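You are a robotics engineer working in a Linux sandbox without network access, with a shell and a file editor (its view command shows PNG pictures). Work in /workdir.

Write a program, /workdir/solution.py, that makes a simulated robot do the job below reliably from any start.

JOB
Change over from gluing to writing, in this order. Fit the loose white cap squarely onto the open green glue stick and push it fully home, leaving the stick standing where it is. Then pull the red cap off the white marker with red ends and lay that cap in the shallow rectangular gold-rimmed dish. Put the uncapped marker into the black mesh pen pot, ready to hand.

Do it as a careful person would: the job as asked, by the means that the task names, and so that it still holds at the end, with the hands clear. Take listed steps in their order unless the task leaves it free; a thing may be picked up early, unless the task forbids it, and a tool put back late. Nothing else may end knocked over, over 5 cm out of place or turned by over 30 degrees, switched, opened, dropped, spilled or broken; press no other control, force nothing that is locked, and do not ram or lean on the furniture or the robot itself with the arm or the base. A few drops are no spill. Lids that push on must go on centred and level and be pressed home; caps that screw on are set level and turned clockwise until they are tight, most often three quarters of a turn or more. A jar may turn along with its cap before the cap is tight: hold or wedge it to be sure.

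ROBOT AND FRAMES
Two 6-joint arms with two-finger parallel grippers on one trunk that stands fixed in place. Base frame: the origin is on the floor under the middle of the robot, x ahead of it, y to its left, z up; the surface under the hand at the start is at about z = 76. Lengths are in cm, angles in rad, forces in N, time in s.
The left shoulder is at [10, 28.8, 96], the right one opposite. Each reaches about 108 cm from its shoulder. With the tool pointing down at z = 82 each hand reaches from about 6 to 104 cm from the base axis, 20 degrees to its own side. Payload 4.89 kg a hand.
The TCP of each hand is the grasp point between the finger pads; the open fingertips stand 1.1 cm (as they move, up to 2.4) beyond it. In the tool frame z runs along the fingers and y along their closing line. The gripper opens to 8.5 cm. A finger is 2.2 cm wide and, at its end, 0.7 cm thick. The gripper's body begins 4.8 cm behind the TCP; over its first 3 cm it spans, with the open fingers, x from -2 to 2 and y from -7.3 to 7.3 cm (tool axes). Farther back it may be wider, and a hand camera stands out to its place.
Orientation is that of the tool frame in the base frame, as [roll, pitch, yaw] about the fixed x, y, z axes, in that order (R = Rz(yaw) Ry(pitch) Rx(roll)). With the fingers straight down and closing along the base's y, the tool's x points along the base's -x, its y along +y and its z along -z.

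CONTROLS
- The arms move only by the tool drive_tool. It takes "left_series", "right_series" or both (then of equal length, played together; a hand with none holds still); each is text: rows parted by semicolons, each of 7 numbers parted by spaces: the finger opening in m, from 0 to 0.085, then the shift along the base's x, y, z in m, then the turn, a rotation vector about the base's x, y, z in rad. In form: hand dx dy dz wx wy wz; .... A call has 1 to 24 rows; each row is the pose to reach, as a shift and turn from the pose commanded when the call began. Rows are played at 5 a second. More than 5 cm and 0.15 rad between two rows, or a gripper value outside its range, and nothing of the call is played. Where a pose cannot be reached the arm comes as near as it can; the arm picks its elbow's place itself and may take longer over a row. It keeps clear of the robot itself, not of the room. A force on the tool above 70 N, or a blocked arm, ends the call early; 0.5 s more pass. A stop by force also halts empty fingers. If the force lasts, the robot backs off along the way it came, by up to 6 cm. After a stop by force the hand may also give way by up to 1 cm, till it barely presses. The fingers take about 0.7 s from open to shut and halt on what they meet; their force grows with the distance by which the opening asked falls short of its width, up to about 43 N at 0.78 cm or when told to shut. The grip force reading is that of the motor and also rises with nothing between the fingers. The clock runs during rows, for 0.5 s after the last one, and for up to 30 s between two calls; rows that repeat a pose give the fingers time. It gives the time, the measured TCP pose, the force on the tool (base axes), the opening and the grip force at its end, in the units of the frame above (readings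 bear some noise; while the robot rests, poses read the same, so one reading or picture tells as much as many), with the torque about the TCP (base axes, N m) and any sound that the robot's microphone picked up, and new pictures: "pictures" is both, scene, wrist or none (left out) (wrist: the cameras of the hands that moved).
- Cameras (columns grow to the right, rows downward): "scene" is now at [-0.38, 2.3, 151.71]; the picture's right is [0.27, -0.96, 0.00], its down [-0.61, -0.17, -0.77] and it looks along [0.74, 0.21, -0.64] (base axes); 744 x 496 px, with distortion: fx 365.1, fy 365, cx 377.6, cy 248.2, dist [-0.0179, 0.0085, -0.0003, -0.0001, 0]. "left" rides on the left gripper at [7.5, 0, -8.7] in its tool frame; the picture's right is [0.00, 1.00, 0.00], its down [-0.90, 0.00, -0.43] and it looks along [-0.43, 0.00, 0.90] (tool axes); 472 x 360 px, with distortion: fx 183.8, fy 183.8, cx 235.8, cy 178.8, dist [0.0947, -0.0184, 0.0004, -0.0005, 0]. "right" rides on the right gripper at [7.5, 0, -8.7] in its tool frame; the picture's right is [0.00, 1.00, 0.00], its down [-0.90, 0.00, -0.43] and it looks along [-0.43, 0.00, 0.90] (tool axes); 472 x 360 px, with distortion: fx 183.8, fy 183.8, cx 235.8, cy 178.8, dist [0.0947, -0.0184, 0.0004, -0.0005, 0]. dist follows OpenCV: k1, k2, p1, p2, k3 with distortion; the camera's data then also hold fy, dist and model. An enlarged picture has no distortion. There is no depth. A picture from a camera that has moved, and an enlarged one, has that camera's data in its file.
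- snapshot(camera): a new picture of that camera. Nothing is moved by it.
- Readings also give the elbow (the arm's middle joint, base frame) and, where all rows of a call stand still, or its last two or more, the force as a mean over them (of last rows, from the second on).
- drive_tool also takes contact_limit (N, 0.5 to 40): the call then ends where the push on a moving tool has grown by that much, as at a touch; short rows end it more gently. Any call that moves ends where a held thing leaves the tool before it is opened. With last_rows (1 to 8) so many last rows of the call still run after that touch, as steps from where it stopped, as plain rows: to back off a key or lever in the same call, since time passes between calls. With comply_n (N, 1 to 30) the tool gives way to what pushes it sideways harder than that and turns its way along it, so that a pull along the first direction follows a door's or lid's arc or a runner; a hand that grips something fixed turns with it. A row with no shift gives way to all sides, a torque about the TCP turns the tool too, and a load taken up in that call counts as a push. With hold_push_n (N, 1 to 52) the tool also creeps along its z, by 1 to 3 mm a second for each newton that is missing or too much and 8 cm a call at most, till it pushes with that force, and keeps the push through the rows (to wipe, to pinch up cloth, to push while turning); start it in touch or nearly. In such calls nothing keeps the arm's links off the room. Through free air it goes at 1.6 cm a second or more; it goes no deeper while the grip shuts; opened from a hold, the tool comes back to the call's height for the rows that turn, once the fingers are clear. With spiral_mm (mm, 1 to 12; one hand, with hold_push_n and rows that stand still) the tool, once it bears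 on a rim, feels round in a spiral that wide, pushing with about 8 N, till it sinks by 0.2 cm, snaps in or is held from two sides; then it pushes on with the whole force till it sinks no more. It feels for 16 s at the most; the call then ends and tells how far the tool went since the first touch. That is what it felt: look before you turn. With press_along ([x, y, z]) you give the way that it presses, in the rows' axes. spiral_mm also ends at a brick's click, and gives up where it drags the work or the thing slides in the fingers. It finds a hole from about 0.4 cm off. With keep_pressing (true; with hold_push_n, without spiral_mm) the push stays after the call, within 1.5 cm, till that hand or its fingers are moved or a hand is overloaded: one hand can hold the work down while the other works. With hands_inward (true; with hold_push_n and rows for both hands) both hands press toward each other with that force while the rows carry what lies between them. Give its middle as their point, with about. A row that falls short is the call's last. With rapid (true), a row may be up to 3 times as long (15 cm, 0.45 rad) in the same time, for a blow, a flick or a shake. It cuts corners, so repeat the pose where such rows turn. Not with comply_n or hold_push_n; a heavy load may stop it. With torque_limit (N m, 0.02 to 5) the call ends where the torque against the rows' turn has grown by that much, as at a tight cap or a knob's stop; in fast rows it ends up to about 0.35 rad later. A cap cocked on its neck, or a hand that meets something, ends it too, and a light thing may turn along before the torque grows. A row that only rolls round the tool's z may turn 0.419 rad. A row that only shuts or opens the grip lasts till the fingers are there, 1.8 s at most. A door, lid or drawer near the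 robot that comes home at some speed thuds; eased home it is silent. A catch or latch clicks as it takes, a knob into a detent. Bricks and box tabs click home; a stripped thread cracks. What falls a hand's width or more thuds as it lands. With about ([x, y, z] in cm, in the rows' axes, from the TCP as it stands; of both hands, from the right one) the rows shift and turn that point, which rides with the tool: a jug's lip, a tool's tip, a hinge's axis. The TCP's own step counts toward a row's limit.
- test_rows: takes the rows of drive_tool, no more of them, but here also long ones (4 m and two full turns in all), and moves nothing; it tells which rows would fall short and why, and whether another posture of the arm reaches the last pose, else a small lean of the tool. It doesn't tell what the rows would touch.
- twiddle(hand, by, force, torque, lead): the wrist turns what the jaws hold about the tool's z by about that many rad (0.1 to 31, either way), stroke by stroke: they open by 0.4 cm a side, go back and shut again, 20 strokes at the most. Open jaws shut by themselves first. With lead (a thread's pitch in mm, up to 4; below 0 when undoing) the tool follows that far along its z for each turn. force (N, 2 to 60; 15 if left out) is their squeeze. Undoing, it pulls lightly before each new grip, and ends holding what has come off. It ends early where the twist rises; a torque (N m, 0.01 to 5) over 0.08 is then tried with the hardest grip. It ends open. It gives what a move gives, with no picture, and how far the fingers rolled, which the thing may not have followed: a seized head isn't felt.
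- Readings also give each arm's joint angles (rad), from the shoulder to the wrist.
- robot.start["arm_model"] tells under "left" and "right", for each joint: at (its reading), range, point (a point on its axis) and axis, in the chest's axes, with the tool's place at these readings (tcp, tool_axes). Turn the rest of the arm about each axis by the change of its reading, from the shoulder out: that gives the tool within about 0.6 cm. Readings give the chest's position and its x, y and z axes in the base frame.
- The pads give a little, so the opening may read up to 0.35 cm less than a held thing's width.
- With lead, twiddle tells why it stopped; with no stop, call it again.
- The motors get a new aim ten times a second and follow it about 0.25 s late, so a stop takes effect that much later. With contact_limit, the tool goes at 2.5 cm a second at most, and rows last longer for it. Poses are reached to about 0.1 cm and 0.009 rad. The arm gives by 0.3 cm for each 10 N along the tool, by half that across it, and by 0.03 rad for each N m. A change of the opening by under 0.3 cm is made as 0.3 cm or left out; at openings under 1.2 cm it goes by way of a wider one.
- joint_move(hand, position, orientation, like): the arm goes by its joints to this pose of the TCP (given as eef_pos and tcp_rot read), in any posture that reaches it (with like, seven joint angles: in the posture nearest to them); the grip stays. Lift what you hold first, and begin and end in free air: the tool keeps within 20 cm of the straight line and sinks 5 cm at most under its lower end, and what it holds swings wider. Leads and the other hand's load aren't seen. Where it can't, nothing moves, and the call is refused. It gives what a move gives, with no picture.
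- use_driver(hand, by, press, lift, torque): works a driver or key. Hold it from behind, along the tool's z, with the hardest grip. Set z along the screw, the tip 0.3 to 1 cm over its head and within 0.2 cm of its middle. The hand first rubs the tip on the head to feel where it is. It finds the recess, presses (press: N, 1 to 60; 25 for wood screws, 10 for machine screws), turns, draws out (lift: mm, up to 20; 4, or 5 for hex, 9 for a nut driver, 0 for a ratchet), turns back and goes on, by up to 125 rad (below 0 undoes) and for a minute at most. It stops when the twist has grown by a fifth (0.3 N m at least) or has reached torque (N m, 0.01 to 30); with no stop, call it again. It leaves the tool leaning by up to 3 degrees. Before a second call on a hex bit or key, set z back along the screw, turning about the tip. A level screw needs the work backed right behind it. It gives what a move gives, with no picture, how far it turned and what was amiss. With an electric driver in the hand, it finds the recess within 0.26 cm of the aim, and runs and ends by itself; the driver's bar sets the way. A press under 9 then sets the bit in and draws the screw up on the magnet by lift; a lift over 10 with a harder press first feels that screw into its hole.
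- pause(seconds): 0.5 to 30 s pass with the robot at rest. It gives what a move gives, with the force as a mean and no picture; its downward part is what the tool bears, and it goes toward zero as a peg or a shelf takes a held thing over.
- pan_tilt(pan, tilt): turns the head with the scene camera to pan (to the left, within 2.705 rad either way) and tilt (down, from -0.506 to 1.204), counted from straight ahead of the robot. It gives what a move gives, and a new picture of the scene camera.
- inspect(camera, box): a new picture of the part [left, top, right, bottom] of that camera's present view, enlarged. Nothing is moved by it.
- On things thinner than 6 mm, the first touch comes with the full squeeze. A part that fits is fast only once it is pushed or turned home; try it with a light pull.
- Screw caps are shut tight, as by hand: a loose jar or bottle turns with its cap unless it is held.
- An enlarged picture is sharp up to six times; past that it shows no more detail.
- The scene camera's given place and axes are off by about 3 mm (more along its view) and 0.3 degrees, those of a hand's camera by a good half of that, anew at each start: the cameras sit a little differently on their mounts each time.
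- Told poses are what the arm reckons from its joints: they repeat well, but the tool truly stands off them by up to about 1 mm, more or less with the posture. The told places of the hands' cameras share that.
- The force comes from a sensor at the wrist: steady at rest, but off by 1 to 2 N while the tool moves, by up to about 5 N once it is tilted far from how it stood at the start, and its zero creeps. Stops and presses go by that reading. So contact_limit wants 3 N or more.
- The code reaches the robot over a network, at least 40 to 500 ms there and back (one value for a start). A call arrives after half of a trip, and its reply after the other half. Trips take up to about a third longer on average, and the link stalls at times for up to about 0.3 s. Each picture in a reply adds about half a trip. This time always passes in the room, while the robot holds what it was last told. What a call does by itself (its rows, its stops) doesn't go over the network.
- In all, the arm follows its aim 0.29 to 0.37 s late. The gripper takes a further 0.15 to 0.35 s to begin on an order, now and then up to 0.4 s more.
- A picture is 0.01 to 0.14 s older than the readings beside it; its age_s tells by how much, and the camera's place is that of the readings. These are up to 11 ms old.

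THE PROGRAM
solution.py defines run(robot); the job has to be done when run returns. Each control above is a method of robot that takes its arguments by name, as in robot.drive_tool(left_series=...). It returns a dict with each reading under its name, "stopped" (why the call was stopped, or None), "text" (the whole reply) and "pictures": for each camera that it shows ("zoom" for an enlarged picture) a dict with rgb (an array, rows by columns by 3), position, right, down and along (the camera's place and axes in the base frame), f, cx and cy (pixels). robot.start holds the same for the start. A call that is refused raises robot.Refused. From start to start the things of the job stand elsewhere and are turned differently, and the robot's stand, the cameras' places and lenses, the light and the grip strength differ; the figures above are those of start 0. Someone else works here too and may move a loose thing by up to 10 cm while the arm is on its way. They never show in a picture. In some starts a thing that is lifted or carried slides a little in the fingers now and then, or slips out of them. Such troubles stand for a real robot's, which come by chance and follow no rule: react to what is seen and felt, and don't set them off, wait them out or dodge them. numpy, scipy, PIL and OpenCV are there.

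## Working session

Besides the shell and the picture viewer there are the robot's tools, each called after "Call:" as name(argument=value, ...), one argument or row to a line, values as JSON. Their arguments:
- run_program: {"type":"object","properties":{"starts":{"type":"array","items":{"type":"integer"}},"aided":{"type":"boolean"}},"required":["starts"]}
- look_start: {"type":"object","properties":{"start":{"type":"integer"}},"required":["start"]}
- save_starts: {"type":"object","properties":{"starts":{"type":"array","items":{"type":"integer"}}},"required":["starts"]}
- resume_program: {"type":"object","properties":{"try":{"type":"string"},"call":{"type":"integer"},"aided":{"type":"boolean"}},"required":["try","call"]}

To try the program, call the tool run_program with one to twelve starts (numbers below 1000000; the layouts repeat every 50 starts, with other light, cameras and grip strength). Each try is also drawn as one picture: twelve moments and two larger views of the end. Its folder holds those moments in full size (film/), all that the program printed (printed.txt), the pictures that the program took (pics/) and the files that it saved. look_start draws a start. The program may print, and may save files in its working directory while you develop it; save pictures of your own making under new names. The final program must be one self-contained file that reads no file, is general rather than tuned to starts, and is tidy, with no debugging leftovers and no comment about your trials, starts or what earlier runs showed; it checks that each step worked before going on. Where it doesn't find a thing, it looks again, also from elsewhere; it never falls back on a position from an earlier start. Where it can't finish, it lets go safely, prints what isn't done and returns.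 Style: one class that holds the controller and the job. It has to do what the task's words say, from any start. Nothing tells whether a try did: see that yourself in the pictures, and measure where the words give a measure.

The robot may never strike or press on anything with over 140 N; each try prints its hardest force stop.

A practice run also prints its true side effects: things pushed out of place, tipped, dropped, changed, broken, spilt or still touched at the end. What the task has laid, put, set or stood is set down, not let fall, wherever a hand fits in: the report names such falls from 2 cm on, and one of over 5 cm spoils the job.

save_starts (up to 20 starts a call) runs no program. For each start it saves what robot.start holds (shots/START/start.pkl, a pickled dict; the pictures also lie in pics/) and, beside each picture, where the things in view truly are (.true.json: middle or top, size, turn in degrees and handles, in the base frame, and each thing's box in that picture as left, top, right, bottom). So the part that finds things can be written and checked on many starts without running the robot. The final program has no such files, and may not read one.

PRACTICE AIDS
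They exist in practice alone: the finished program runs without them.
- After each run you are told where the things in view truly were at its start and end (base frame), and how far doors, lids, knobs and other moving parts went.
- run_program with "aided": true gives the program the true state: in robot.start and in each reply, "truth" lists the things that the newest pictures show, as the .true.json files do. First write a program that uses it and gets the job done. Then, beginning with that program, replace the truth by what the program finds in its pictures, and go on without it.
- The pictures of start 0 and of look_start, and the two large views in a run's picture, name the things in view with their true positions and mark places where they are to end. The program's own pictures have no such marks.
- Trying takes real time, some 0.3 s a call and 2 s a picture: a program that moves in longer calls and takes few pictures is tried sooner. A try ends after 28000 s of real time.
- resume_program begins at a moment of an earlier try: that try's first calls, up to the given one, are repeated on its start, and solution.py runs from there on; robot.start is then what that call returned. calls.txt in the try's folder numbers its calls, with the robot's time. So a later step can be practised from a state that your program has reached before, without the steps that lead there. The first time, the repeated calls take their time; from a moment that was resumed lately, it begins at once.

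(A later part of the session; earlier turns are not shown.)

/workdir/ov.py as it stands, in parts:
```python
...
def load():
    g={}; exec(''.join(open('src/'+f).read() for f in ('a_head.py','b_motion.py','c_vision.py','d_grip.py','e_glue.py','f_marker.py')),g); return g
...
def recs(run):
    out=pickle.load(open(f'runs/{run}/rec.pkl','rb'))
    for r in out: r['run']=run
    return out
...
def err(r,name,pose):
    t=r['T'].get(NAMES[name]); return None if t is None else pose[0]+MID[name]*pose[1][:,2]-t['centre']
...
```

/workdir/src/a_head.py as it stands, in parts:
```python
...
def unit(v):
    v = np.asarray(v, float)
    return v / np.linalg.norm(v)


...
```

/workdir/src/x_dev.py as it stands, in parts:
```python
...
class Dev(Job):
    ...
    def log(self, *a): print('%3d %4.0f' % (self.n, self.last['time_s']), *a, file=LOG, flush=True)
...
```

Call:
run_program(
  starts=[15,16,17,18,19,20,21,22,23,24,25,27],
  aided=true,
)

```text
start 15: the program ran to its end; ended at 194 s after 110 calls; force stops 0; side effects: none; picture: runs/041_start15/film.png
truly, at the start (base frame, cm): glue stick middle [71.4, 5.7, 80.1], turned 46.0 degrees; red marker middle [65.1, 9.1, 76.8], turned 0.0 degrees; gold-rimmed dish middle [120.8, 0.7, 77.1], turned -90.0 degrees; pen pot middle [77.9, -41.5, 80.9], turned 117.0 degrees; glue stick cap middle [67.0, 27.0, 77.3], turned -90.0 degrees; red marker cap middle [65.2, 14.4, 76.8], turned 0.0 degrees
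truly, at the end (base frame, cm): glue stick middle [71.5, 5.6, 80.1], turned 45.0 degrees; red marker middle [78.0, -41.7, 81.5], turned -150.0 degrees; gold-rimmed dish middle [120.8, 0.7, 77.1], turned -90.0 degrees; pen pot middle [77.9, -41.5, 80.9], turned 117.0 degrees
truly, parts that move: swing-out ruler turns from 0 (shut) to 90 (open) degrees: 0 at the start, 0 to 0 on the way, 0 at the end; trimmer rail turns from 0 (shut) to 100 (open) degrees: -0 at the start, -0 to -0 on the way, -0 at the end; red ink pad lid turns from 0 (shut) to 150 (open) degrees: -0 at the start, -0 to -0 on the way, -0 at the end; tape runner cover turns from 0 (shut) to 105 (open) degrees: -0 at the start, -0 to -0 on the way, -0 at the end; width stop slides from 0 (shut) to 90 (open) mm: 0 at the start, 0 to 0 on the way, 0 at the end
Done.

start 16: the program ran to its end; ended at 254 s after 112 calls; force stops 0; side effects: none; picture: runs/041_start16/film.png
truly, at the start (base frame, cm): glue stick middle [57.2, 32.4, 80.1], turned 74.0 degrees; red marker middle [65.1, 9.1, 76.8], turned 0.0 degrees; gold-rimmed dish middle [120.8, 0.7, 77.1], turned -90.0 degrees; pen pot middle [66.1, -30.7, 80.9], turned 173.0 degrees; glue stick cap middle [67.0, 27.0, 77.3], turned -90.0 degrees; red marker cap middle [65.2, 14.4, 76.8], turned 0.0 degrees
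truly, at the end (base frame, cm): glue stick middle [57.4, 32.5, 80.1], turned 74.0 degrees; red marker middle [64.5, -30.4, 82.2], turned 25.0 degrees; gold-rimmed dish middle [120.8, 0.7, 77.1], turned -90.0 degrees; pen pot middle [66.1, -30.7, 80.9], turned 173.0 degrees
truly, parts that move: swing-out ruler turns from 0 (shut) to 90 (open) degrees: 0 at the start, 0 to 0 on the way, 0 at the end; trimmer rail turns from 0 (shut) to 100 (open) degrees: -0 at the start, -0 to -0 on the way, -0 at the end; tape runner cover turns from 0 (shut) to 105 (open) degrees: -0 at the start, -0 to -0 on the way, -0 at the end; width stop slides from 0 (shut) to 90 (open) mm: 0 at the start, 0 to 0 on the way, 0 at the end
Done.

start 17: the program ran to its end; ended at 229 s after 119 calls; force stops 0; side effects: none; picture: runs/041_start17/film.png
truly, at the start (base frame, cm): glue stick middle [63.6, 3.0, 80.1], turned -95.0 degrees; red marker middle [70.1, 9.1, 76.8], turned 0.0 degrees; gold-rimmed dish middle [125.8, 0.7, 77.1], turned -90.0 degrees; pen pot middle [67.8, -5.5, 80.9], turned -70.0 degrees; glue stick cap middle [72.0, 27.0, 77.3], turned -90.0 degrees; red marker cap middle [70.2, 14.4, 76.8], turned 0.0 degrees
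truly, at the end (base frame, cm): glue stick middle [63.7, 2.9, 80.1], turned -95.0 degrees; red marker middle [68.3, -4.1, 82.1], turned 175.0 degrees; gold-rimmed dish middle [125.8, 0.7, 77.1], turned -90.0 degrees; pen pot middle [67.8, -5.5, 80.9], turned -70.0 degrees
truly, parts that move: swing-out ruler turns from 0 (shut) to 90 (open) degrees: 0 at the start, 0 to 0 on the way, 0 at the end; trimmer rail turns from 0 (shut) to 100 (open) degrees: -0 at the start, -0 to -0 on the way, -0 at the end; width stop slides from 0 (shut) to 90 (open) mm: 0 at the start, 0 to 0 on the way, 0 at the end
Done.

start 18: the program ran to its end; ended at 256 s after 144 calls; force stops 0; side effects: none; picture: runs/041_start18/film.png
truly, at the start (base frame, cm): glue stick middle [57.2, 18.2, 80.1], turned -94.0 degrees; red marker middle [65.1, 9.1, 76.8], turned 0.0 degrees; gold-rimmed dish middle [120.8, 0.7, 77.1], turned -90.0 degrees; pen pot middle [58.5, -10.7, 80.9], turned -35.0 degrees; glue stick cap middle [67.0, 27.0, 77.3], turned -90.0 degrees
truly, at the end (base frame, cm): glue stick middle [57.3, 18.2, 80.1], turned -94.0 degrees; red marker middle [58.7, -10.8, 81.5], turned -118.0 degrees; gold-rimmed dish middle [120.8, 0.7, 77.1], turned -90.0 degrees; pen pot middle [58.5, -10.7, 80.9], turned -35.0 degrees
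truly, parts that move: swing-out ruler turns from 0 (shut) to 90 (open) degrees: 0 at the start, 0 to 0 on the way, 0 at the end; trimmer rail turns from 0 (shut) to 100 (open) degrees: -0 at the start, -0 to -0 on the way, -0 at the end; tape runner cover turns from 0 (shut) to 105 (open) degrees: -0 at the start, -0 to -0 on the way, -0 at the end; width stop slides from 0 (shut) to 90 (open) mm: 0 at the start, 0 to 0 on the way, 0 at the end
Trouble: the pot is no longer where it was
Trouble: the pot is no longer where it was
Done.

start 19: the program ran to its end; ended at 235 s after 121 calls; force stops 0; side effects: none; picture: runs/041_start19/film.png
truly, at the start (base frame, cm): glue stick middle [59.9, 12.8, 80.1], turned -42.0 degrees; red marker middle [70.1, 9.1, 76.8], turned 0.0 degrees; gold-rimmed dish middle [125.8, 0.7, 77.1], turned -90.0 degrees; pen pot middle [75.6, -39.8, 80.9], turned 80.0 degrees; glue stick cap middle [72.0, 27.0, 77.3], turned -90.0 degrees; red marker cap middle [70.2, 14.4, 76.8], turned 0.0 degrees
truly, at the end (base frame, cm): glue stick middle [60.1, 12.8, 80.1], turned -42.0 degrees; red marker middle [75.8, -39.7, 81.5], turned 11.0 degrees; gold-rimmed dish middle [125.9, 0.7, 77.1], turned -90.0 degrees; pen pot middle [75.6, -39.8, 80.9], turned 80.0 degrees
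truly, parts that move: swing-out ruler turns from 0 (shut) to 90 (open) degrees: 0 at the start, 0 to 0 on the way, 0 at the end; trimmer rail turns from 0 (shut) to 100 (open) degrees: -0 at the start, -0 to -0 on the way, -0 at the end; width stop slides from 0 (shut) to 90 (open) mm: 0 at the start, 0 to 0 on the way, 0 at the end
Done.

start 20: the program ran to its end; ended at 219 s after 120 calls; force stops 0; side effects: none; picture: runs/041_start20/film.png
truly, at the start (base frame, cm): glue stick middle [62.1, -8.4, 80.1], turned -111.0 degrees; red marker middle [70.1, 4.1, 76.8], turned 0.0 degrees; gold-rimmed dish middle [125.8, -4.3, 77.1], turned -90.0 degrees; pen pot middle [80.8, -41.0, 80.9], turned -153.0 degrees; glue stick cap middle [72.0, 22.0, 77.3], turned -90.0 degrees; red marker cap middle [70.2, 9.4, 76.8], turned 0.0 degrees
truly, at the end (base frame, cm): glue stick middle [62.2, -8.4, 80.1], turned -110.0 degrees; red marker middle [80.9, -41.0, 81.5], turned -167.0 degrees; gold-rimmed dish middle [125.9, -4.3, 77.1], turned -90.0 degrees; pen pot middle [80.8, -41.0, 80.9], turned -153.0 degrees
truly, parts that move: swing-out ruler turns from 0 (shut) to 90 (open) degrees: 0 at the start, 0 to 0 on the way, 0 at the end; trimmer rail turns from 0 (shut) to 100 (open) degrees: -0 at the start, -0 to -0 on the way, -0 at the end; blue ink pad lid turns from 0 (shut) to 150 (open) degrees: -0 at the start, -0 to -0 on the way, -0 at the end; red ink pad lid turns from 0 (shut) to 150 (open) degrees: -0 at the start, -0 to -0 on the way, -0 at the end; tape runner cover turns from 0 (shut) to 105 (open) degrees: -0 at the start, -0 to -0 on the way, -0 at the end; width stop slides from 0 (shut) to 90 (open) mm: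 0 at the start, 0 to 0 on the way, 0 at the end
Done.

start 21: the program ran to its end; ended at 424 s after 184 calls; force stops 0; side effects: none; picture: runs/041_start21/film.png
truly, at the start (base frame, cm): glue stick middle [55.3, 12.6, 80.1], turned 14.0 degrees; red marker middle [70.1, 14.1, 76.8], turned 0.0 degrees; gold-rimmed dish middle [125.8, 5.7, 77.1], turned -90.0 degrees; pen pot middle [73.7, -43.1, 80.9], turned 113.0 degrees; glue stick cap middle [72.0, 32.0, 77.3], turned -90.0 degrees; red marker cap middle [70.2, 19.4, 76.8], turned 0.0 degrees
truly, at the end (base frame, cm): glue stick middle [55.5, 12.4, 80.1], turned 14.0 degrees; red marker middle [72.5, -44.0, 82.1], turned 105.0 degrees; gold-rimmed dish middle [125.8, 5.7, 77.1], turned -90.0 degrees; pen pot middle [73.7, -43.1, 80.9], turned 113.0 degrees
truly, parts that move: swing-out ruler turns from 0 (shut) to 90 (open) degrees: 0 at the start, 0 to 0 on the way, 0 at the end; trimmer rail turns from 0 (shut) to 100 (open) degrees: -0 at the start, -0 to -0 on the way, -0 at the end; width stop slides from 0 (shut) to 90 (open) mm: 0 at the start, 0 to 0 on the way, 0 at the end
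Trouble: the bare marker slipped out of the fingers
Done.

start 22: the program ran to its end; ended at 273 s after 143 calls; force stops 0; side effects: none; picture: runs/041_start22/film.png
truly, at the start (base frame, cm): glue stick middle [61.6, 29.6, 80.1], turned -38.0 degrees; red marker middle [70.1, 9.1, 76.8], turned 0.0 degrees; gold-rimmed dish middle [125.8, 0.7, 77.1], turned -90.0 degrees; pen pot middle [64.3, -12.7, 80.9], turned 67.0 degrees; glue stick cap middle [72.0, 27.0, 77.3], turned -90.0 degrees; red marker cap middle [70.2, 14.4, 76.8], turned 0.0 degrees
truly, at the end (base frame, cm): glue stick middle [61.8, 29.6, 80.1], turned -38.0 degrees; red marker middle [65.8, -11.7, 82.2], turned -127.0 degrees; gold-rimmed dish middle [126.3, 0.8, 77.1], turned -87.0 degrees; pen pot middle [64.3, -12.7, 80.9], turned 67.0 degrees
truly, parts that move: swing-out ruler turns from 0 (shut) to 90 (open) degrees: 0 at the start, 0 to 0 on the way, 0 at the end; trimmer rail turns from 0 (shut) to 100 (open) degrees: -0 at the start, -0 to -0 on the way, -0 at the end; width stop slides from 0 (shut) to 90 (open) mm: 0 at the start, 0 to 0 on the way, 0 at the end
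Done.

start 23: the program ran to its end; ended at 188 s after 107 calls; force stops 0; side effects: none; picture: runs/041_start23/film.png
truly, at the start (base frame, cm): glue stick middle [63.2, 32.6, 80.1], turned -152.0 degrees; red marker middle [65.1, 4.1, 76.8], turned 0.0 degrees; gold-rimmed dish middle [120.8, -4.3, 77.1], turned -90.0 degrees; pen pot middle [54.5, -28.8, 80.9], turned -146.0 degrees; red marker cap middle [65.2, 9.4, 76.8], turned 0.0 degrees; glue stick cap middle [67.0, 22.0, 77.3], turned -90.0 degrees
truly, at the end (base frame, cm): glue stick middle [63.3, 32.6, 80.1], turned -153.0 degrees; red marker middle [55.6, -27.7, 82.2], turned -125.0 degrees; gold-rimmed dish middle [120.8, -4.3, 77.1], turned -90.0 degrees; pen pot middle [54.5, -28.8, 80.9], turned -145.0 degrees
truly, parts that move: swing-out ruler turns from 0 (shut) to 90 (open) degrees: 0 at the start, 0 to 0 on the way, 0 at the end; trimmer rail turns from 0 (shut) to 100 (open) degrees: -0 at the start, -0 to -0 on the way, -0 at the end; tape runner cover turns from 0 (shut) to 105 (open) degrees: -0 at the start, -0 to -0 on the way, -0 at the end; width stop slides from 0 (shut) to 90 (open) mm: 0 at the start, 0 to 0 on the way, 0 at the end
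Done.

start 24: the program ran to its end; ended at 301 s after 191 calls; force stops 0; side effects: none; picture: runs/041_start24/film.png
truly, at the start (base frame, cm): glue stick middle [44.4, 13.5, 80.1], turned 60.0 degrees; red marker middle [60.1, 9.1, 76.8], turned 0.0 degrees; gold-rimmed dish middle [115.8, 0.7, 77.1], turned -90.0 degrees; pen pot middle [50.7, -35.1, 80.9], turned 179.0 degrees; glue stick cap middle [62.0, 27.0, 77.3], turned -90.0 degrees
truly, at the end (base frame, cm): glue stick middle [44.4, 13.5, 80.1], turned 60.0 degrees; red marker middle [50.0, -8.2, 76.7], turned -28.0 degrees; gold-rimmed dish middle [115.8, 0.7, 77.1], turned -90.0 degrees; pen pot middle [50.7, -35.1, 80.9], turned 179.0 degrees
truly, parts that move: swing-out ruler turns from 0 (shut) to 90 (open) degrees: 0 at the start, 0 to 0 on the way, 0 at the end; trimmer rail turns from 0 (shut) to 100 (open) degrees: -0 at the start, -0 to -0 on the way, -0 at the end; tape runner cover turns from 0 (shut) to 105 (open) degrees: -0 at the start, -0 to -0 on the way, -0 at the end; width stop slides from 0 (shut) to 90 (open) mm: 0 at the start, 0 to 0 on the way, 0 at the end
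Trouble: the pot is no longer where it was
Trouble: the pot is no longer where it was
Trouble: the pot is no longer where it was
Trouble: the pot is no longer where it was
Trouble: the pot is no longer where it was
Trouble: the pot is no longer where it was
Trouble: the pot is no longer where it was
Trouble: the pot is no longer where it was
Not done: put the uncapped marker into the pen pot

start 25: the program ran to its end; ended at 316 s after 145 calls; force stops 0; side effects: none; picture: runs/041_start25/film.png
truly, at the start (base frame, cm): glue stick middle [60.5, 22.6, 80.1], turned 52.0 degrees; red marker middle [65.1, 4.1, 76.8], turned 0.0 degrees; gold-rimmed dish middle [120.8, -4.3, 77.1], turned -90.0 degrees; pen pot middle [75.6, -41.5, 80.9], turned 114.0 degrees; glue stick cap middle [67.0, 22.0, 77.3], turned -90.0 degrees; red marker cap middle [65.2, 9.4, 76.8], turned 0.0 degrees
truly, at the end (base frame, cm): glue stick middle [60.5, 22.6, 80.1], turned 53.0 degrees; red marker middle [76.2, -43.1, 82.3], turned -88.0 degrees; gold-rimmed dish middle [120.8, -4.3, 77.1], turned -90.0 degrees; pen pot middle [75.6, -41.5, 80.9], turned 114.0 degrees
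truly, parts that move: swing-out ruler turns from 0 (shut) to 90 (open) degrees: 0 at the start, 0 to 0 on the way, 0 at the end; trimmer rail turns from 0 (shut) to 100 (open) degrees: -0 at the start, -0 to -0 on the way, -0 at the end; blue ink pad lid turns from 0 (shut) to 150 (open) degrees: -0 at the start, -0 to -0 on the way, -0 at the end; tape runner cover turns from 0 (shut) to 105 (open) degrees: -0 at the start, -0 to -0 on the way, -0 at the end; width stop slides from 0 (shut) to 90 (open) mm: 0 at the start, 0 to 0 on the way, 0 at the end
Trouble: the lid has slid in the fingers
Done.

start 27: the program ran to its end; ended at 270 s after 114 calls; force stops 0; side effects: none; picture: runs/041_start27/film.png
truly, at the start (base frame, cm): glue stick middle [67.5, 21.5, 80.1], turned -3.0 degrees; red marker middle [65.1, 9.1, 76.8], turned 0.0 degrees; gold-rimmed dish middle [120.8, 0.7, 77.1], turned -90.0 degrees; pen pot middle [68.4, -32.1, 80.9], turned -81.0 degrees; glue stick cap middle [67.0, 27.0, 77.3], turned -90.0 degrees; red marker cap middle [65.2, 14.4, 76.8], turned 0.0 degrees
truly, at the end (base frame, cm): glue stick middle [67.6, 21.5, 80.1], turned -3.0 degrees; red marker middle [66.9, -31.6, 82.2], turned 12.0 degrees; gold-rimmed dish middle [120.8, 0.7, 77.1], turned -90.0 degrees; pen pot middle [68.4, -32.1, 80.9], turned -81.0 degrees
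truly, parts that move: swing-out ruler turns from 0 (shut) to 90 (open) degrees: 0 at the start, 0 to 0 on the way, 0 at the end; trimmer rail turns from 0 (shut) to 100 (open) degrees: -0 at the start, -0 to -0 on the way, -0 at the end; tape runner cover turns from 0 (shut) to 105 (open) degrees: -0 at the start, -0 to -0 on the way, -0 at the end; width stop slides from 0 (shut) to 90 (open) mm: 0 at the start, 0 to 0 on the way, 0 at the end
Done.
```

```bash
cd /workdir; cat > sm.sh <<'E'
#!/bin/bash
# compact summary of dev runs
for r in runs/$1*; do echo -n "== ${r#runs/}: "; python3 - $r <<'P'
import sys,re
out=[]; rej=0
for l in open(sys.argv[1]+'/log.txt'):
    l=l.rstrip(); n=l[:3].strip(); t=re.sub(r' +',' ',l[9:])
    if t.startswith('hold ') and ' moved ' in t:
        m=float(t.split('moved ')[1].split()[0]); q=float(t.split(' q ')[1].split()[0]); e=re.search(r'err \[(.*?)\]',t); e=max(abs(float(x)) for x in e.group(1).split()) if e else 0
        if m>0.3 or e>0.35 or q<0.4: out.append('%s hold %s m%.2f q%.1f e%.1f'%(n,t.split()[2],m,q,e))
    elif t.startswith('measure'):
        e=re.search(r'\] ?(REJECT )?\[(.*?)\]',t); e=max(abs(float(x)) for x in e.group(2).split()) if e else 0
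        if 'REJECT' in t: rej+=1
        if ('REJECT' in t and rej<5) or ('REJECT' not in t and e>(2.5 if 'scene' in t else 0.5)): out.append('%s %s%s e%.1f'%(n,t[8:].split(' z ')[0],' REJ' if 'REJ' in t else '',e))
    elif t.startswith(('TROUBLE','glide','slope','top','touch','inset','pot floor')): out.append('%s %s'%(n,t.split(' [')[0][:60]))
    elif t.startswith(('stripped','pushed nib')): out.append(t[:4]+t.split('cap')[1].split(' mk')[0].rsplit(' ',1)[0])
    elif t.startswith('lane'): out.append('lane %.0f/%.1f'%tuple(map(float,t.split()[1:3])))
    elif t.startswith('gap'): out.append('gap '+t.split()[5])
    elif t.startswith('hold ('): out.append(t.split('),')[1].strip(' )').replace("'",'').replace(',',''))
    elif t.startswith('cap q'): out.append(t[4:10])
    elif t.startswith('in pot'): out.append(t)
    elif 'stopped' in t and 'as much as was asked' not in t and 'left the tool' not in t: out.append('%s %s'%(n,t.strip()[:100]))
    elif 'Error' in l or 'File' in l: out.append(l)
print('; '.join(out)[:900])
P
done
E
./sm.sh 041
```

```text
== 041_start15: 23 touch 0.11; 35 dish scene q 0.48 s 18 REJ e13.7; 36 dish scene q 0.59 s 32 REJ e15.9; right 1.8 0.35; gap 1.07; lane 15/3.5; stri; q 0.69; 93 inset 2.40; 99 pot floor -0.13; in pot 0.0257
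== 041_start16: 23 touch 0.00; left 1.8 0.35; gap 1.14; lane 15/3.5; stri (3.5 3.2 77.40) 90; q 0.82; 93 inset 3.17; 100 pot floor -0.45; in pot 0.0261
== 041_start17: 9 pot scene q 0.16 s 3 REJ e57.9; 24 touch 0.14; 34 pot scene q 0.16 s 4 REJ e57.9; left 0.6 0.35; gap 1.06; lane 11/2.2; stri (1.7 2.5 78.20) 120; 86 hold bare m0.40 q0.9 e0.1; q 0.78; push (3.1 2.8 77.70) 101; q 0.69; 101 inset 2.85; 103 hold bare m0.55 q0.7 e0.1; 107 pot floor -0.37; in pot 0.0276
== 041_start18: 9 pot scene q -0.07 s -0 REJ e52.9; 24 touch 0.04; 34 pot scene q -0.06 s -0 REJ e52.9; right 1.8 0.35; gap 1.07; lane 15/3.5; stri; q 0.81; 95 inset 3.31; 101 pot floor -0.24; 102 pot right q 0.15 s 74 REJ e0.2; 104 pot right q 0.00 s 0 REJ e23.8; 107 TROUBLE the pot is no longer where it was; 115 pot floor -0.22; 121 TROUBLE the pot is no longer where it was; 129 pot floor -0.24; in pot 0.0254
== 041_start19: 23 touch 0.19; left 0.6 0.35; gap 1.14; lane 11/1.9; stri (1.6 2.7 78.30) 122; q 0.76; push (2.9 3.2 77.70) 101; q 0.67; 102 inset 2.92; 109 pot floor -0.30; in pot 0.0263
== 041_start20: 25 touch 0.03; right 0.6 0.45; gap 1.14; lane 15/1.7; stri (2.4 2.7 78.10) 113; q 0.85; push (3.8 3.0 77.40) 90; q 0.82; 100 inset 2.86; 102 hold bare m0.70 q0.9 e0.2; 109 pot floor -0.49; in pot 0.0260
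== 041_start21: 19 hold lid m0.39 q0.9 e0.2; 23 touch -0.08; left 0.6 0.35; gap 1.14; lane 13/3.2; stri (2.9 3.2 77.40) 90; q 0.67; 92 inset 2.86; 94 TROUBLE the bare marker slipped out of the fingers; in pot 0.0000; 115 bare marker scene q -0.13 s -32 REJ e30.9; 116 bare marker scene q -0.13 s -19 REJ e25.7; 117 bare marker scene q -0.19 s -30 REJ e35.6; 118 bare marker scene q -0.12 s -50 REJ e39.9; 158 hold bare m0.00 q0.2 e0.1; 169 pot floor -0.33; in pot 0.0265
== 041_start22: 23 touch 0.04; right 0.6 0.35; gap 1.14; 78 dish right q 0.63 s 129 e0.7; lane 11/1.0; 80 dish right q 0.57 s 140 e0.7; stri; q 0.86; 90 dish right q 0.59 s 148 e0.7; 92 glide room 0.6; push (2.7 2.4 77.70) 100; q 0.72; 99 dish right q 0.56 s 147 e0.7; 100 hold bare m0.35 q0.7 e0.2; 100 glide room 0.5; 101 glide room 0.2; push (2.6 2.0 77.50) 90; 102 glide room 0.6; q 0.73; 108 dish right q 0.57 s 147 e0.6; 109 glide room 0.5; 110 glide room 0.2; push (2.6 2.0 77.50) 90; q 0.75; 117 dish right q 0.56 s 147 e0.7; 118 glide room 0.2; 119 glide room -0.0; push; 120 glide room 0.3; q 0.72; 126 dish right q 0.57 s 148 e0.6; 126 inset 2.09; 132 pot floor -0.44; in pot 0.0260
== 041_start23: 23 touch 0.18; right 1.8 0.35; gap 1.14; lane 15/3.5; stri; q 0.81; 90 inset 2.83; 96 pot floor -0.26; in pot 0.0260
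== 041_start24: 23 touch 0.00; 35 dish scene q 0.48 s 12 REJ e11.2; right 1.8 0.35; gap 1.00; lane 15/3.5; stri; q 0.81; 91 inset 3.06; 94 pot right q 0.19 s 80 REJ e0.1; 99 pot floor -0.44; 100 pot right q 0.10 s 74 REJ e0.1; 102 pot right q 0.00 s 0 REJ e14.9; 105 TROUBLE the pot is no longer where it was; 115 pot floor -0.42; 121 TROUBLE the pot is no longer where it was; 131 TROUBLE the pot is no longer where it was; 140 TROUBLE the pot is no longer where it was; 149 pot floor -0.41; 155 TROUBLE the pot is no longer where it was; 165 TROUBLE the pot is no longer where it was; 174 TROUBLE the pot is no longer where it was; 183 TROUBLE the pot is no longer where it was
== 041_start25: 20 hold lid m1.35 q0.1 e2.2; 20 TROUBLE the lid has slid in the fingers; 49 touch 0.07; left 1.8 0.35; gap 1.07; lane 15/3.5; stri (3.6 3.4 77.40) 90; q 0.88; 118 inset 3.41; 121 hold bare m0.40 q0.9 e0.0; 135 pot floor -0.11; in pot 0.0221
== 041_start27: 22 touch 0.06; 34 dish scene q 0.37 s 28 REJ e21.6; left 1.8 0.35; gap 1.06; lane 15/3.5; stri (3.6 3.4 77.40) 90; q 0.82; 95 inset 3.28; 102 pot floor -0.42; in pot 0.0267
```

```bash
cd /workdir && python3 - <<'P'
import glob,re,numpy as np
for name in ('pot','dish','stick','capped stick','lid','marker','bare marker'):
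    T=[];F=[]
    for f in glob.glob('runs/039*/log.txt')+glob.glob('runs/041*/log.txt'):
        for l in open(f):
            m=re.search(r'measure %s (\w+) q (\S+) s (\S+) z \[.*?\] +(REJECT )?\[(.*?)\]'%name,l)
            if m:
                e=max(abs(float(x)) for x in m.group(5).split()); (T if e<3 else F).append((float(m.group(2)),float(m.group(3))))
    T=np.array(T); F=np.array(F).reshape(-1,2)
    print(name,len(T),'q',np.percentile(T[:,0],[0,2,10,50]).round(2),'s',np.percentile(T[:,1],[0,2,10,50]).round(0),'false',len(F),F.max(0) if len(F) else '')
P
grep -E "measure dish|lip|cap q|pushed n|stripped|lane|hold r" runs/041_start22/log.txt | cut -c1-170; grep -E "measure bare" runs/041_start21/log.txt | cut -c1-150; python3 ov.py 3 560 041_start22:78,90,99 041_start24:94,100 041_start21:115
```

```text
pot 151 q [0.07 0.14 0.19 0.55] s [57. 69. 74. 82.] false 43 [ 0.93 53.  ]
dish 104 q [0.52 0.56 0.61 0.7 ] s [ 90. 119. 134. 150.] false 5 [ 0.59 32.  ]
stick 30 q [0.   0.09 0.74 0.86] s [  0.   3.  97. 109.] false 0 
capped stick 72 q [0.46 0.7  0.86 0.92] s [36. 68. 76. 84.] false 0 
lid 23 q [0.95 0.95 0.97 0.98] s [39. 39. 40. 41.] false 0 
marker 61 q [0.71 0.72 0.8  0.83] s [ 81.  87. 120. 140.] false 0 
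bare marker 8 q [0.66 0.67 0.71 0.8 ] s [100. 100. 102. 125.] false 16 [ 0.36 49.  ]
 35   53 measure dish scene q 0.76 s 149 z [0. 0. 1.]  [-0.42  0.79  0.  ] tilt 0
 46   80 measure dish left q 0.77 s 156 z [0. 0. 1.]  [-0.02 -0.08  0.  ] tilt 0
 62  115 hold right marker moved 0.00 q 0.95 (-0.25 0.30) [ 0.38 -0.    1.82] ang 19.9 err [ 0.03 -0.06  0.  ] tilt 90
 64  117 hold right marker moved 0.00 q 0.95 (-0.25 0.30) [ 0.38 -0.    1.82] ang 19.9 err [ 0.   -0.14  0.  ] tilt 90
 76  140 hold right bare marker moved 0.00 q 0.95 (-0.25 0.25) [ 0.38 -0.    1.82] ang 19.9 err [-0.06 -0.06  0.07] tilt 90
 78  140 measure dish right q 0.63 s 129 z [0. 0. 1.]  [0.72 0.   0.  ] tilt 0
 78  140 lane 11.0 0.98046875 [120.9   -4.98  78.  ] [ 4.54 -0.   13.29]
 80  143 measure dish right q 0.57 s 140 z [0. 0. 1.]  [0.66 0.02 0.  ] tilt 0
 82  150 stripped nib (-0.7 1.9 81.01) cap None mk 101 
 84  152 hold right bare marker moved 0.00 q 0.90 (-0.30 0.25) [ 0.38 -0.    1.82] ang 19.9 err [-0.08 -0.16  0.08] tilt 101
 89  156 cap q 0.86 s 254 [ 0.84  0.25 -0.49] notruth
 90  156 measure dish right q 0.59 s 148 z [0. 0. 1.]  [ 0.65 -0.08  0.  ] tilt 0
 90  156 lip [120.49  -5.5   78.89] -0.3131998733900181
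 91  156 hold right bare marker moved 0.00 q 0.65 (-0.30 0.20) [ 0.38 -0.    1.82] ang 19.9 err [-0.06 -0.06  0.11] tilt 101
 93  166 pushed nib (1.6 2.0 78.28) cap (2.7 2.4 77.70) 100 -118.0 mk 101 
 98  175 cap q 0.72 s 115 [ 0.93  0.23 -0.28] notruth
 99  175 measure dish right q 0.56 s 147 z [0. 0. 1.]  [ 0.67 -0.08  0.  ] tilt 0
 99  175 lip [121.12  -5.78  78.08] 0.30572730315096086
100  175 hold right bare marker moved 0.35 q 0.70 (-0.35 0.25) [ 0.62 -0.    2.11] ang 19.6 err [0.24 0.01 0.06] tilt 101
102  186 pushed nib (2.1 1.6 78.09) cap (2.6 2.0 77.50) 90 107.0 mk 99 
107  195 cap q 0.73 s 119 [ 0.93  0.26 -0.24] notruth
108  195 measure dish right q 0.57 s 147 z [0. 0. 1.]  [ 0.63 -0.09  0.  ] tilt 0
108  195 lip [121.3   -5.82  77.81] 0.52367527719982
109  195 hold right bare marker moved 0.00 q 0.78 (0.05 0.20) [ 0.62 -0.    2.11] ang 19.6 err [ 0.25 -0.01 -0.09] tilt 99
111  205 pushed nib (2.2 1.7 78.44) cap (2.6 2.0 77.50) 90 107.0 mk 99 
116  214 cap q 0.75 s 115 [ 0.93  0.24 -0.28] notruth
117  214 measure dish right q 0.56 s 147 z [0. 0. 1.]  [ 0.65 -0.07  0.  ] tilt 0
117  214 lip [121.24  -5.73  77.99] 0.46488314430523525
118  214 hold right bare marker moved 0.00 q 0.88 (0.00 0.25) [ 0.62 -0.    2.11] ang 19.6 err [ 0.19 -0.09 -0.01] tilt 99
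120  225 pushed nib (1.5 1.6 77.91) cap None mk 99 
125  234 cap q 0.72 s 200 [ 0.93  0.37 -0.02] notruth
126  234 measure dish right q 0.57 s 148 z [0. 0. 1.]  [ 0.6 -0.1  0. ] tilt 0
126  234 lip [122.45  -5.89  77.17] 0.9109695570674708
128  242 hold right bare marker moved 0.00 q 0.85 (0.05 0.20) [ 0.62 -0.    2.11] ang 19.6 err [-0.13 -0.05 -0.16] tilt 173
115  223 measure bare marker scene q -0.13 s -32 z [-0.05  1.    0.  ] REJECT [26.32 30.95  0.  ] tilt 90
116  223 measure bare marker scene q -0.13 s -19 z [ 0.13 -0.99  0.  ] REJECT [25.35 25.69  0.  ] tilt 90
117  223 measure bare marker scene q -0.19 s -30 z [0.01 1.   0.  ] REJECT [25.75 35.61  0.  ] tilt 90
118  223 measure bare marker scene q -0.12 s -50 z [ 0. -1.  0.] REJECT [ 29.36 -39.94   0.  ] tilt 90
121  255 measure bare marker left q 0.21 s 11 z [-0.54  0.84  0.  ] REJECT [14.56 83.53  0.  ] tilt 90
122  255 measure bare marker left q 0.18 s 2 z [ 0.56 -0.83  0.  ] REJECT [22.65 83.63  0.  ] tilt 90
123  255 measure bare marker left q 0.30 s -2 z [-0.27 -0.96  0.  ] REJECT [16.86 29.45  0.  ] tilt 90
124  255 measure bare marker left q 0.13 s -1 z [ 0.92 -0.39  0.  ] REJECT [19.91 85.62  0.  ] tilt 90
127  271 measure bare marker left q 0.25 s 15 z [ 0.98 -0.2   0.  ] REJECT [29.94 20.21  0.  ] tilt 90
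128  271 measure bare marker left q 0.27 s 30 z [ 0.98 -0.21  0.  ] REJECT [ 9.33 24.39  0.  ] tilt 90
129  271 measure bare marker left q 0.07 s -19 z [-0.85  0.53  0.  ] REJECT [25.05 22.3   0.  ] tilt 90
130  271 measure bare marker left q -0.01 s -13 z [-0.94 -0.35  0.  ] REJECT [21.98 27.35  0.  ] tilt 90
134  295 measure bare marker right q 0.32 s 2 z [-0.98  0.2   0.  ] REJECT [12.8  43.83  0.  ] tilt 90
135  295 measure bare marker right q 0.26 s 49 z [ 0.98 -0.21  0.  ] REJECT [10.86 25.52  0.  ] tilt 90
136  295 measure bare marker right q 0.14 s 18 z [-0.99  0.16  0.  ] REJECT [33.05 19.94  0.  ] tilt 90
137  295 measure bare marker right q 0.36 s 16 z [ 0.98 -0.19  0.  ] REJECT [16.45 43.09  0.  ] tilt 90
140  312 measure bare marker right q 0.77 s 131 z [ 0.6 -0.8  0. ]  [-0.02 -0.14  0.  ] tilt 90
144  338 measure bare marker left q 0.83 s 119 z [ 0.6 -0.8  0. ]  [-0.02 -0.09  0.  ] tilt 90
041_start22 78 dish [0.72 0.   0.  ]
041_start22 90 dish [ 0.65 -0.08  0.  ]
041_start22 99 dish [ 0.67 -0.08  0.  ]
041_start24 94 pot [-0.11  0.12  0.  ]
041_start24 100 pot [-0.1   0.05  0.  ]
041_start21 115 bare marker [26.32 30.95  0.  ]
```

View /workdir/v/m.png

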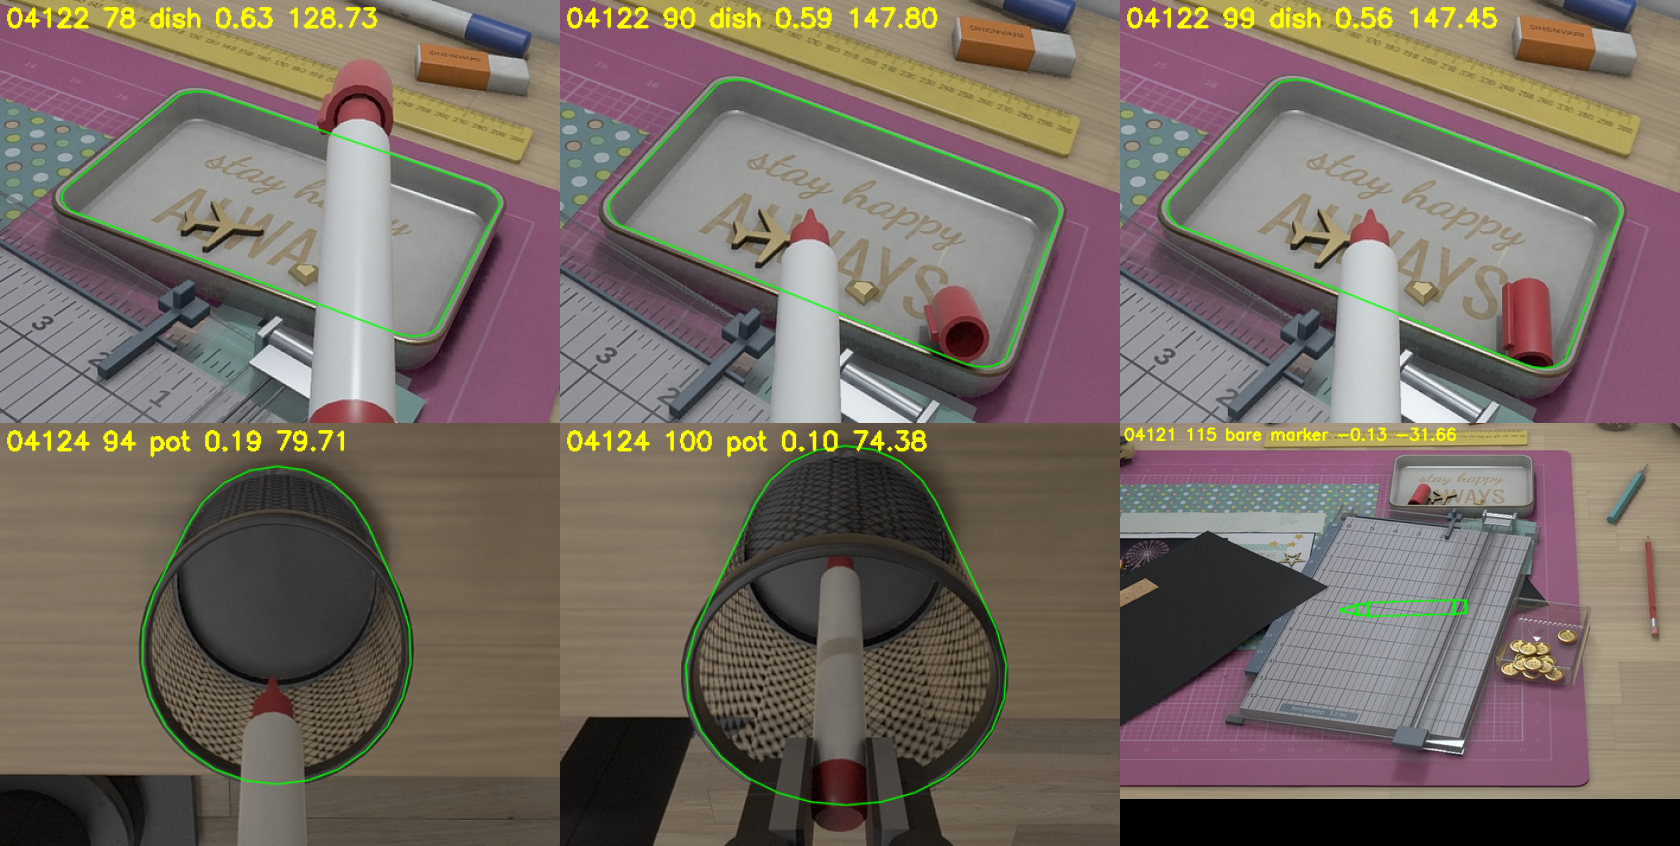

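```bash
cd /workdir && grep -h "measure pot" runs/039*/log.txt runs/041*/log.txt | python3 -c "
import sys,re
for l in sys.stdin:
    m=re.search(r'pot (\w+) q (\S+) s (\S+) z \[.*?\] +(REJECT )?\[(.*?)\]',l)
    if m:
        e=max(abs(float(x)) for x in m.group(5).split()); q,s=float(m.group(2)),float(m.group(3))
        if (e>3 and s>15) or (e<3 and s<70): print(m.group(1),q,s,'e',e,m.group(4))
"; python3 - <<'P'
import pickle,glob,numpy as np
from ov import *
for f in sorted(glob.glob('runs/039*/states.pkl')+glob.glob('runs/041*/states.pkl')):
    d=pickle.loads(pickle.load(open(f,'rb'))[1]); out=[]
    for r in recs(f.split('/')[1]):
        if r['tag']=='measure' and r['name']=='dish' and r['held']:
            out=[r['cam'],err(r,'dish',r['things']['dish'])[:2]]; break
    print(f.split('/')[1][9:],d['mount_error']['left'],d['mount_error']['right'],*out)
P
ls runs/041_start21/pics | sed -n '40,60p' | tr '\n' ' '
```

```text
left 0.29 69.0 e 0.03 None
left 0.24 69.0 e 0.07 None
left 0.62 68.0 e 0.07 None
left 0.38 61.0 e 0.16 None
right 0.19 69.0 e 0.25 REJECT 
right 0.3 29.0 e 24.87 REJECT 
right 0.24 69.0 e 0.14 None
right -0.14 50.0 e 19.48 REJECT 
right -0.04 52.0 e 19.3 REJECT 
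right -0.08 53.0 e 19.28 REJECT 
right -0.0 52.0 e 19.34 REJECT 
right 0.16 52.0 e 19.27 REJECT 
right 0.58 57.0 e 0.11 None
12 [-0.06 -0.11  0.05] [-0.28 -0.33  0.32] right [ 0.04 -0.03]
13 [-0.18 -0.05 -0.19] [-0.13 -0.01  0.51] right [ 0.1  -0.01]
14 [-0.25 -0.    0.27] [0.03 0.05 0.14] left [ 0.02 -0.05]
2 [ 0.04 -0.09 -0.01] [ 0.08 -0.2  -0.  ] left [ 0.09 -0.1 ]
6 [ 0.06 -0.    0.05] [-0.02  0.16  0.12] right [ 0.31 -0.21]
7 [ 0.07 -0.17  0.21] [-0.07  0.01 -0.09] left [0.1  0.16]
8 [ 0.01  0.07 -0.03] [-0.02  0.02  0.21] right [ 0.1  -0.07]
9 [ 0.19 -0.    0.08] [ 0.05 -0.02  0.07] left [0.15 0.01]
15 [ 0.02  0.08 -0.08] [ 0.2   0.14 -0.23] right [ 0.46 -0.07]
16 [-0.09 -0.04  0.2 ] [ 0.1  -0.07  0.27] left [ 0.31 -0.13]
17 [-0.11 -0.15  0.21] [-0.02  0.08 -0.16] left [-0.05  0.06]
18 [-0.02  0.23 -0.11] [ 0.06  0.04 -0.21] right [0.45 0.13]
19 [0.11 0.24 0.2 ] [0.   0.06 0.11] left [ 0.21 -0.17]
20 [-0.16  0.11  0.04] [0.21 0.06 0.26] right [0.47 0.  ]
21 [-0.02  0.21  0.19] [-0.06  0.05 -0.07] left [ 0.13 -0.15]
22 [ 0.12  0.25 -0.07] [ 0.26  0.23 -0.16] right [0.72 0.  ]
23 [-0.08  0.05 -0.11] [ 0.08  0.03 -0.11] right [ 0.14 -0.31]
24 [-0.16 -0.03  0.1 ] [-0.15  0.06 -0.07] right [-0.04  0.09]
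25 [ 0.05 -0.08  0.22] [-0.06 -0.02  0.12] left [0.14 0.15]
27 [0.02 0.08 0.19] [0.13 0.06 0.1 ] left [ 0.37 -0.05]
039_scene.png 040_zoom.json 040_zoom.png 041_scene.json 041_scene.png 042_zoom.json 042_zoom.png 043_scene.json 043_scene.png 044_zoom.json 044_zoom.png 047_zoom.json 047_zoom.png 051_zoom.json 051_zoom.png 057_zoom.json 057_zoom.png 064_zoom.json 064_zoom.png 070_zoom.json 070_zoom.png 
```

```bash
cd /workdir && cat > t35.py <<'E'
import pickle,glob,numpy as np
from ov import *
# regress the across-ray error of each measured thing on the across-ray size of the mount correction
rows={}
for f in sorted(glob.glob('runs/039*/states.pkl')+glob.glob('runs/041*/states.pkl')):
    d=pickle.loads(pickle.load(open(f,'rb'))[1]); seen=set()
    for r in recs(f.split('/')[1]):
        if r['tag']=='measure' and r['cam']!='scene' and r['name'] in r['things']:
            k=(r['name'],bool(r['held']))
            e=err(r,r['name'],r['things'][r['name']])
            if k in seen or e is None or np.abs(e).max()>1.2: continue
            seen.add(k); R=r['tools'][r['cam']][1]; c=R@d['mount_error'][r['cam']]
            ray=r['things'][r['name']][0]-r['pic']['position']; dist=np.linalg.norm(ray); ray/=dist; u=unit(np.cross(R[:,1],ray)); v=np.cross(ray,u)
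            rows.setdefault(k,[]).append([e@u,c@u,e@v,c@v,dist])
for k,v in rows.items():
    v=np.array(v)
    if len(v)>5: print(k,len(v),'d %.0f'%v[:,4].mean(),'| u: mean %.2f sd %.2f corr-sd %.2f slope %.2f'%(v[:,0].mean(),v[:,0].std(),v[:,1].std(),np.polyfit(v[:,1],v[:,0],1)[0]),'| v: mean %.2f sd %.2f corr-sd %.2f slope %.2f'%(v[:,2].mean(),v[:,2].std(),v[:,3].std(),np.polyfit(v[:,3],v[:,2],1)[0]))
E
python3 t35.py; python3 - <<'P'
import cv2
im=cv2.imread('runs/041_start21/pics/114_scene.png'); print(None if im is None else im.shape)
if im is not None: cv2.imwrite('v/m.png',cv2.resize(im[120:380,250:680],None,fx=3,fy=3,interpolation=cv2.INTER_CUBIC))
P
ls runs/041_start21/pics | grep scene.png | tr '\n' ' '
```

```text
('stick', False) 7 d 26 | u: mean 0.09 sd 0.09 corr-sd 0.09 slope -0.26 | v: mean -0.06 sd 0.10 corr-sd 0.09 slope -0.11
('lid', False) 20 d 25 | u: mean -0.02 sd 0.08 corr-sd 0.11 slope 0.14 | v: mean 0.01 sd 0.07 corr-sd 0.13 slope 0.25
('capped stick', False) 20 d 24 | u: mean -0.00 sd 0.08 corr-sd 0.11 slope 0.11 | v: mean 0.01 sd 0.07 corr-sd 0.13 slope 0.28
('pot', False) 20 d 30 | u: mean 0.08 sd 0.05 corr-sd 0.11 slope -0.18 | v: mean -0.00 sd 0.04 corr-sd 0.12 slope -0.12
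('dish', False) 20 d 40 | u: mean 0.08 sd 0.09 corr-sd 0.11 slope -0.11 | v: mean -0.01 sd 0.15 corr-sd 0.13 slope 0.42
('marker', False) 20 d 26 | u: mean 0.03 sd 0.08 corr-sd 0.11 slope 0.15 | v: mean 0.03 sd 0.08 corr-sd 0.10 slope 0.37
('dish', True) 20 d 35 | u: mean 0.11 sd 0.11 corr-sd 0.13 slope 0.45 | v: mean 0.06 sd 0.15 corr-sd 0.14 slope 0.60
('pot', True) 19 d 32 | u: mean 0.08 sd 0.11 corr-sd 0.14 slope 0.47 | v: mean 0.07 sd 0.09 corr-sd 0.14 slope 0.27
None
000_scene.png 004_scene.png 005_scene.png 007_scene.png 009_scene.png 011_scene.png 036_scene.png 037_scene.png 039_scene.png 041_scene.png 043_scene.png 123_scene.png 124_scene.png 126_scene.png 132_scene.png 133_scene.png 135_scene.png 137_scene.png [ WARN:0@0.008] global loadsave.cpp:275 findDecoder imread_('runs/041_start21/pics/114_scene.png'): can't open/read file: check file path/integrity
```

```bash
cd /workdir && python3 - <<'P'
import cv2
im=cv2.imread('runs/041_start21/pics/137_scene.png'); cv2.imwrite('v/m.png',cv2.resize(im[80:380,250:700],None,fx=2.6,fy=2.6,interpolation=cv2.INTER_CUBIC))
P
cat runs/041_start21/pics/137_scene.json | head -c 600
```

```text
{"position": [-0.32, -0.0, 151.18], "right": [0.0004, -1.0, 0.0], "down": [-0.6828, -0.0003, -0.7306], "along": [0.7306, 0.0003, -0.6828], "f": 285.7, "cx": 377.6, "cy": 248.2, "fy": 285.6, "dist": [-0.0179, 0.0085, -0.0003, -0.0001, 0], "model": "radial", "age_s": 0.049}
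```

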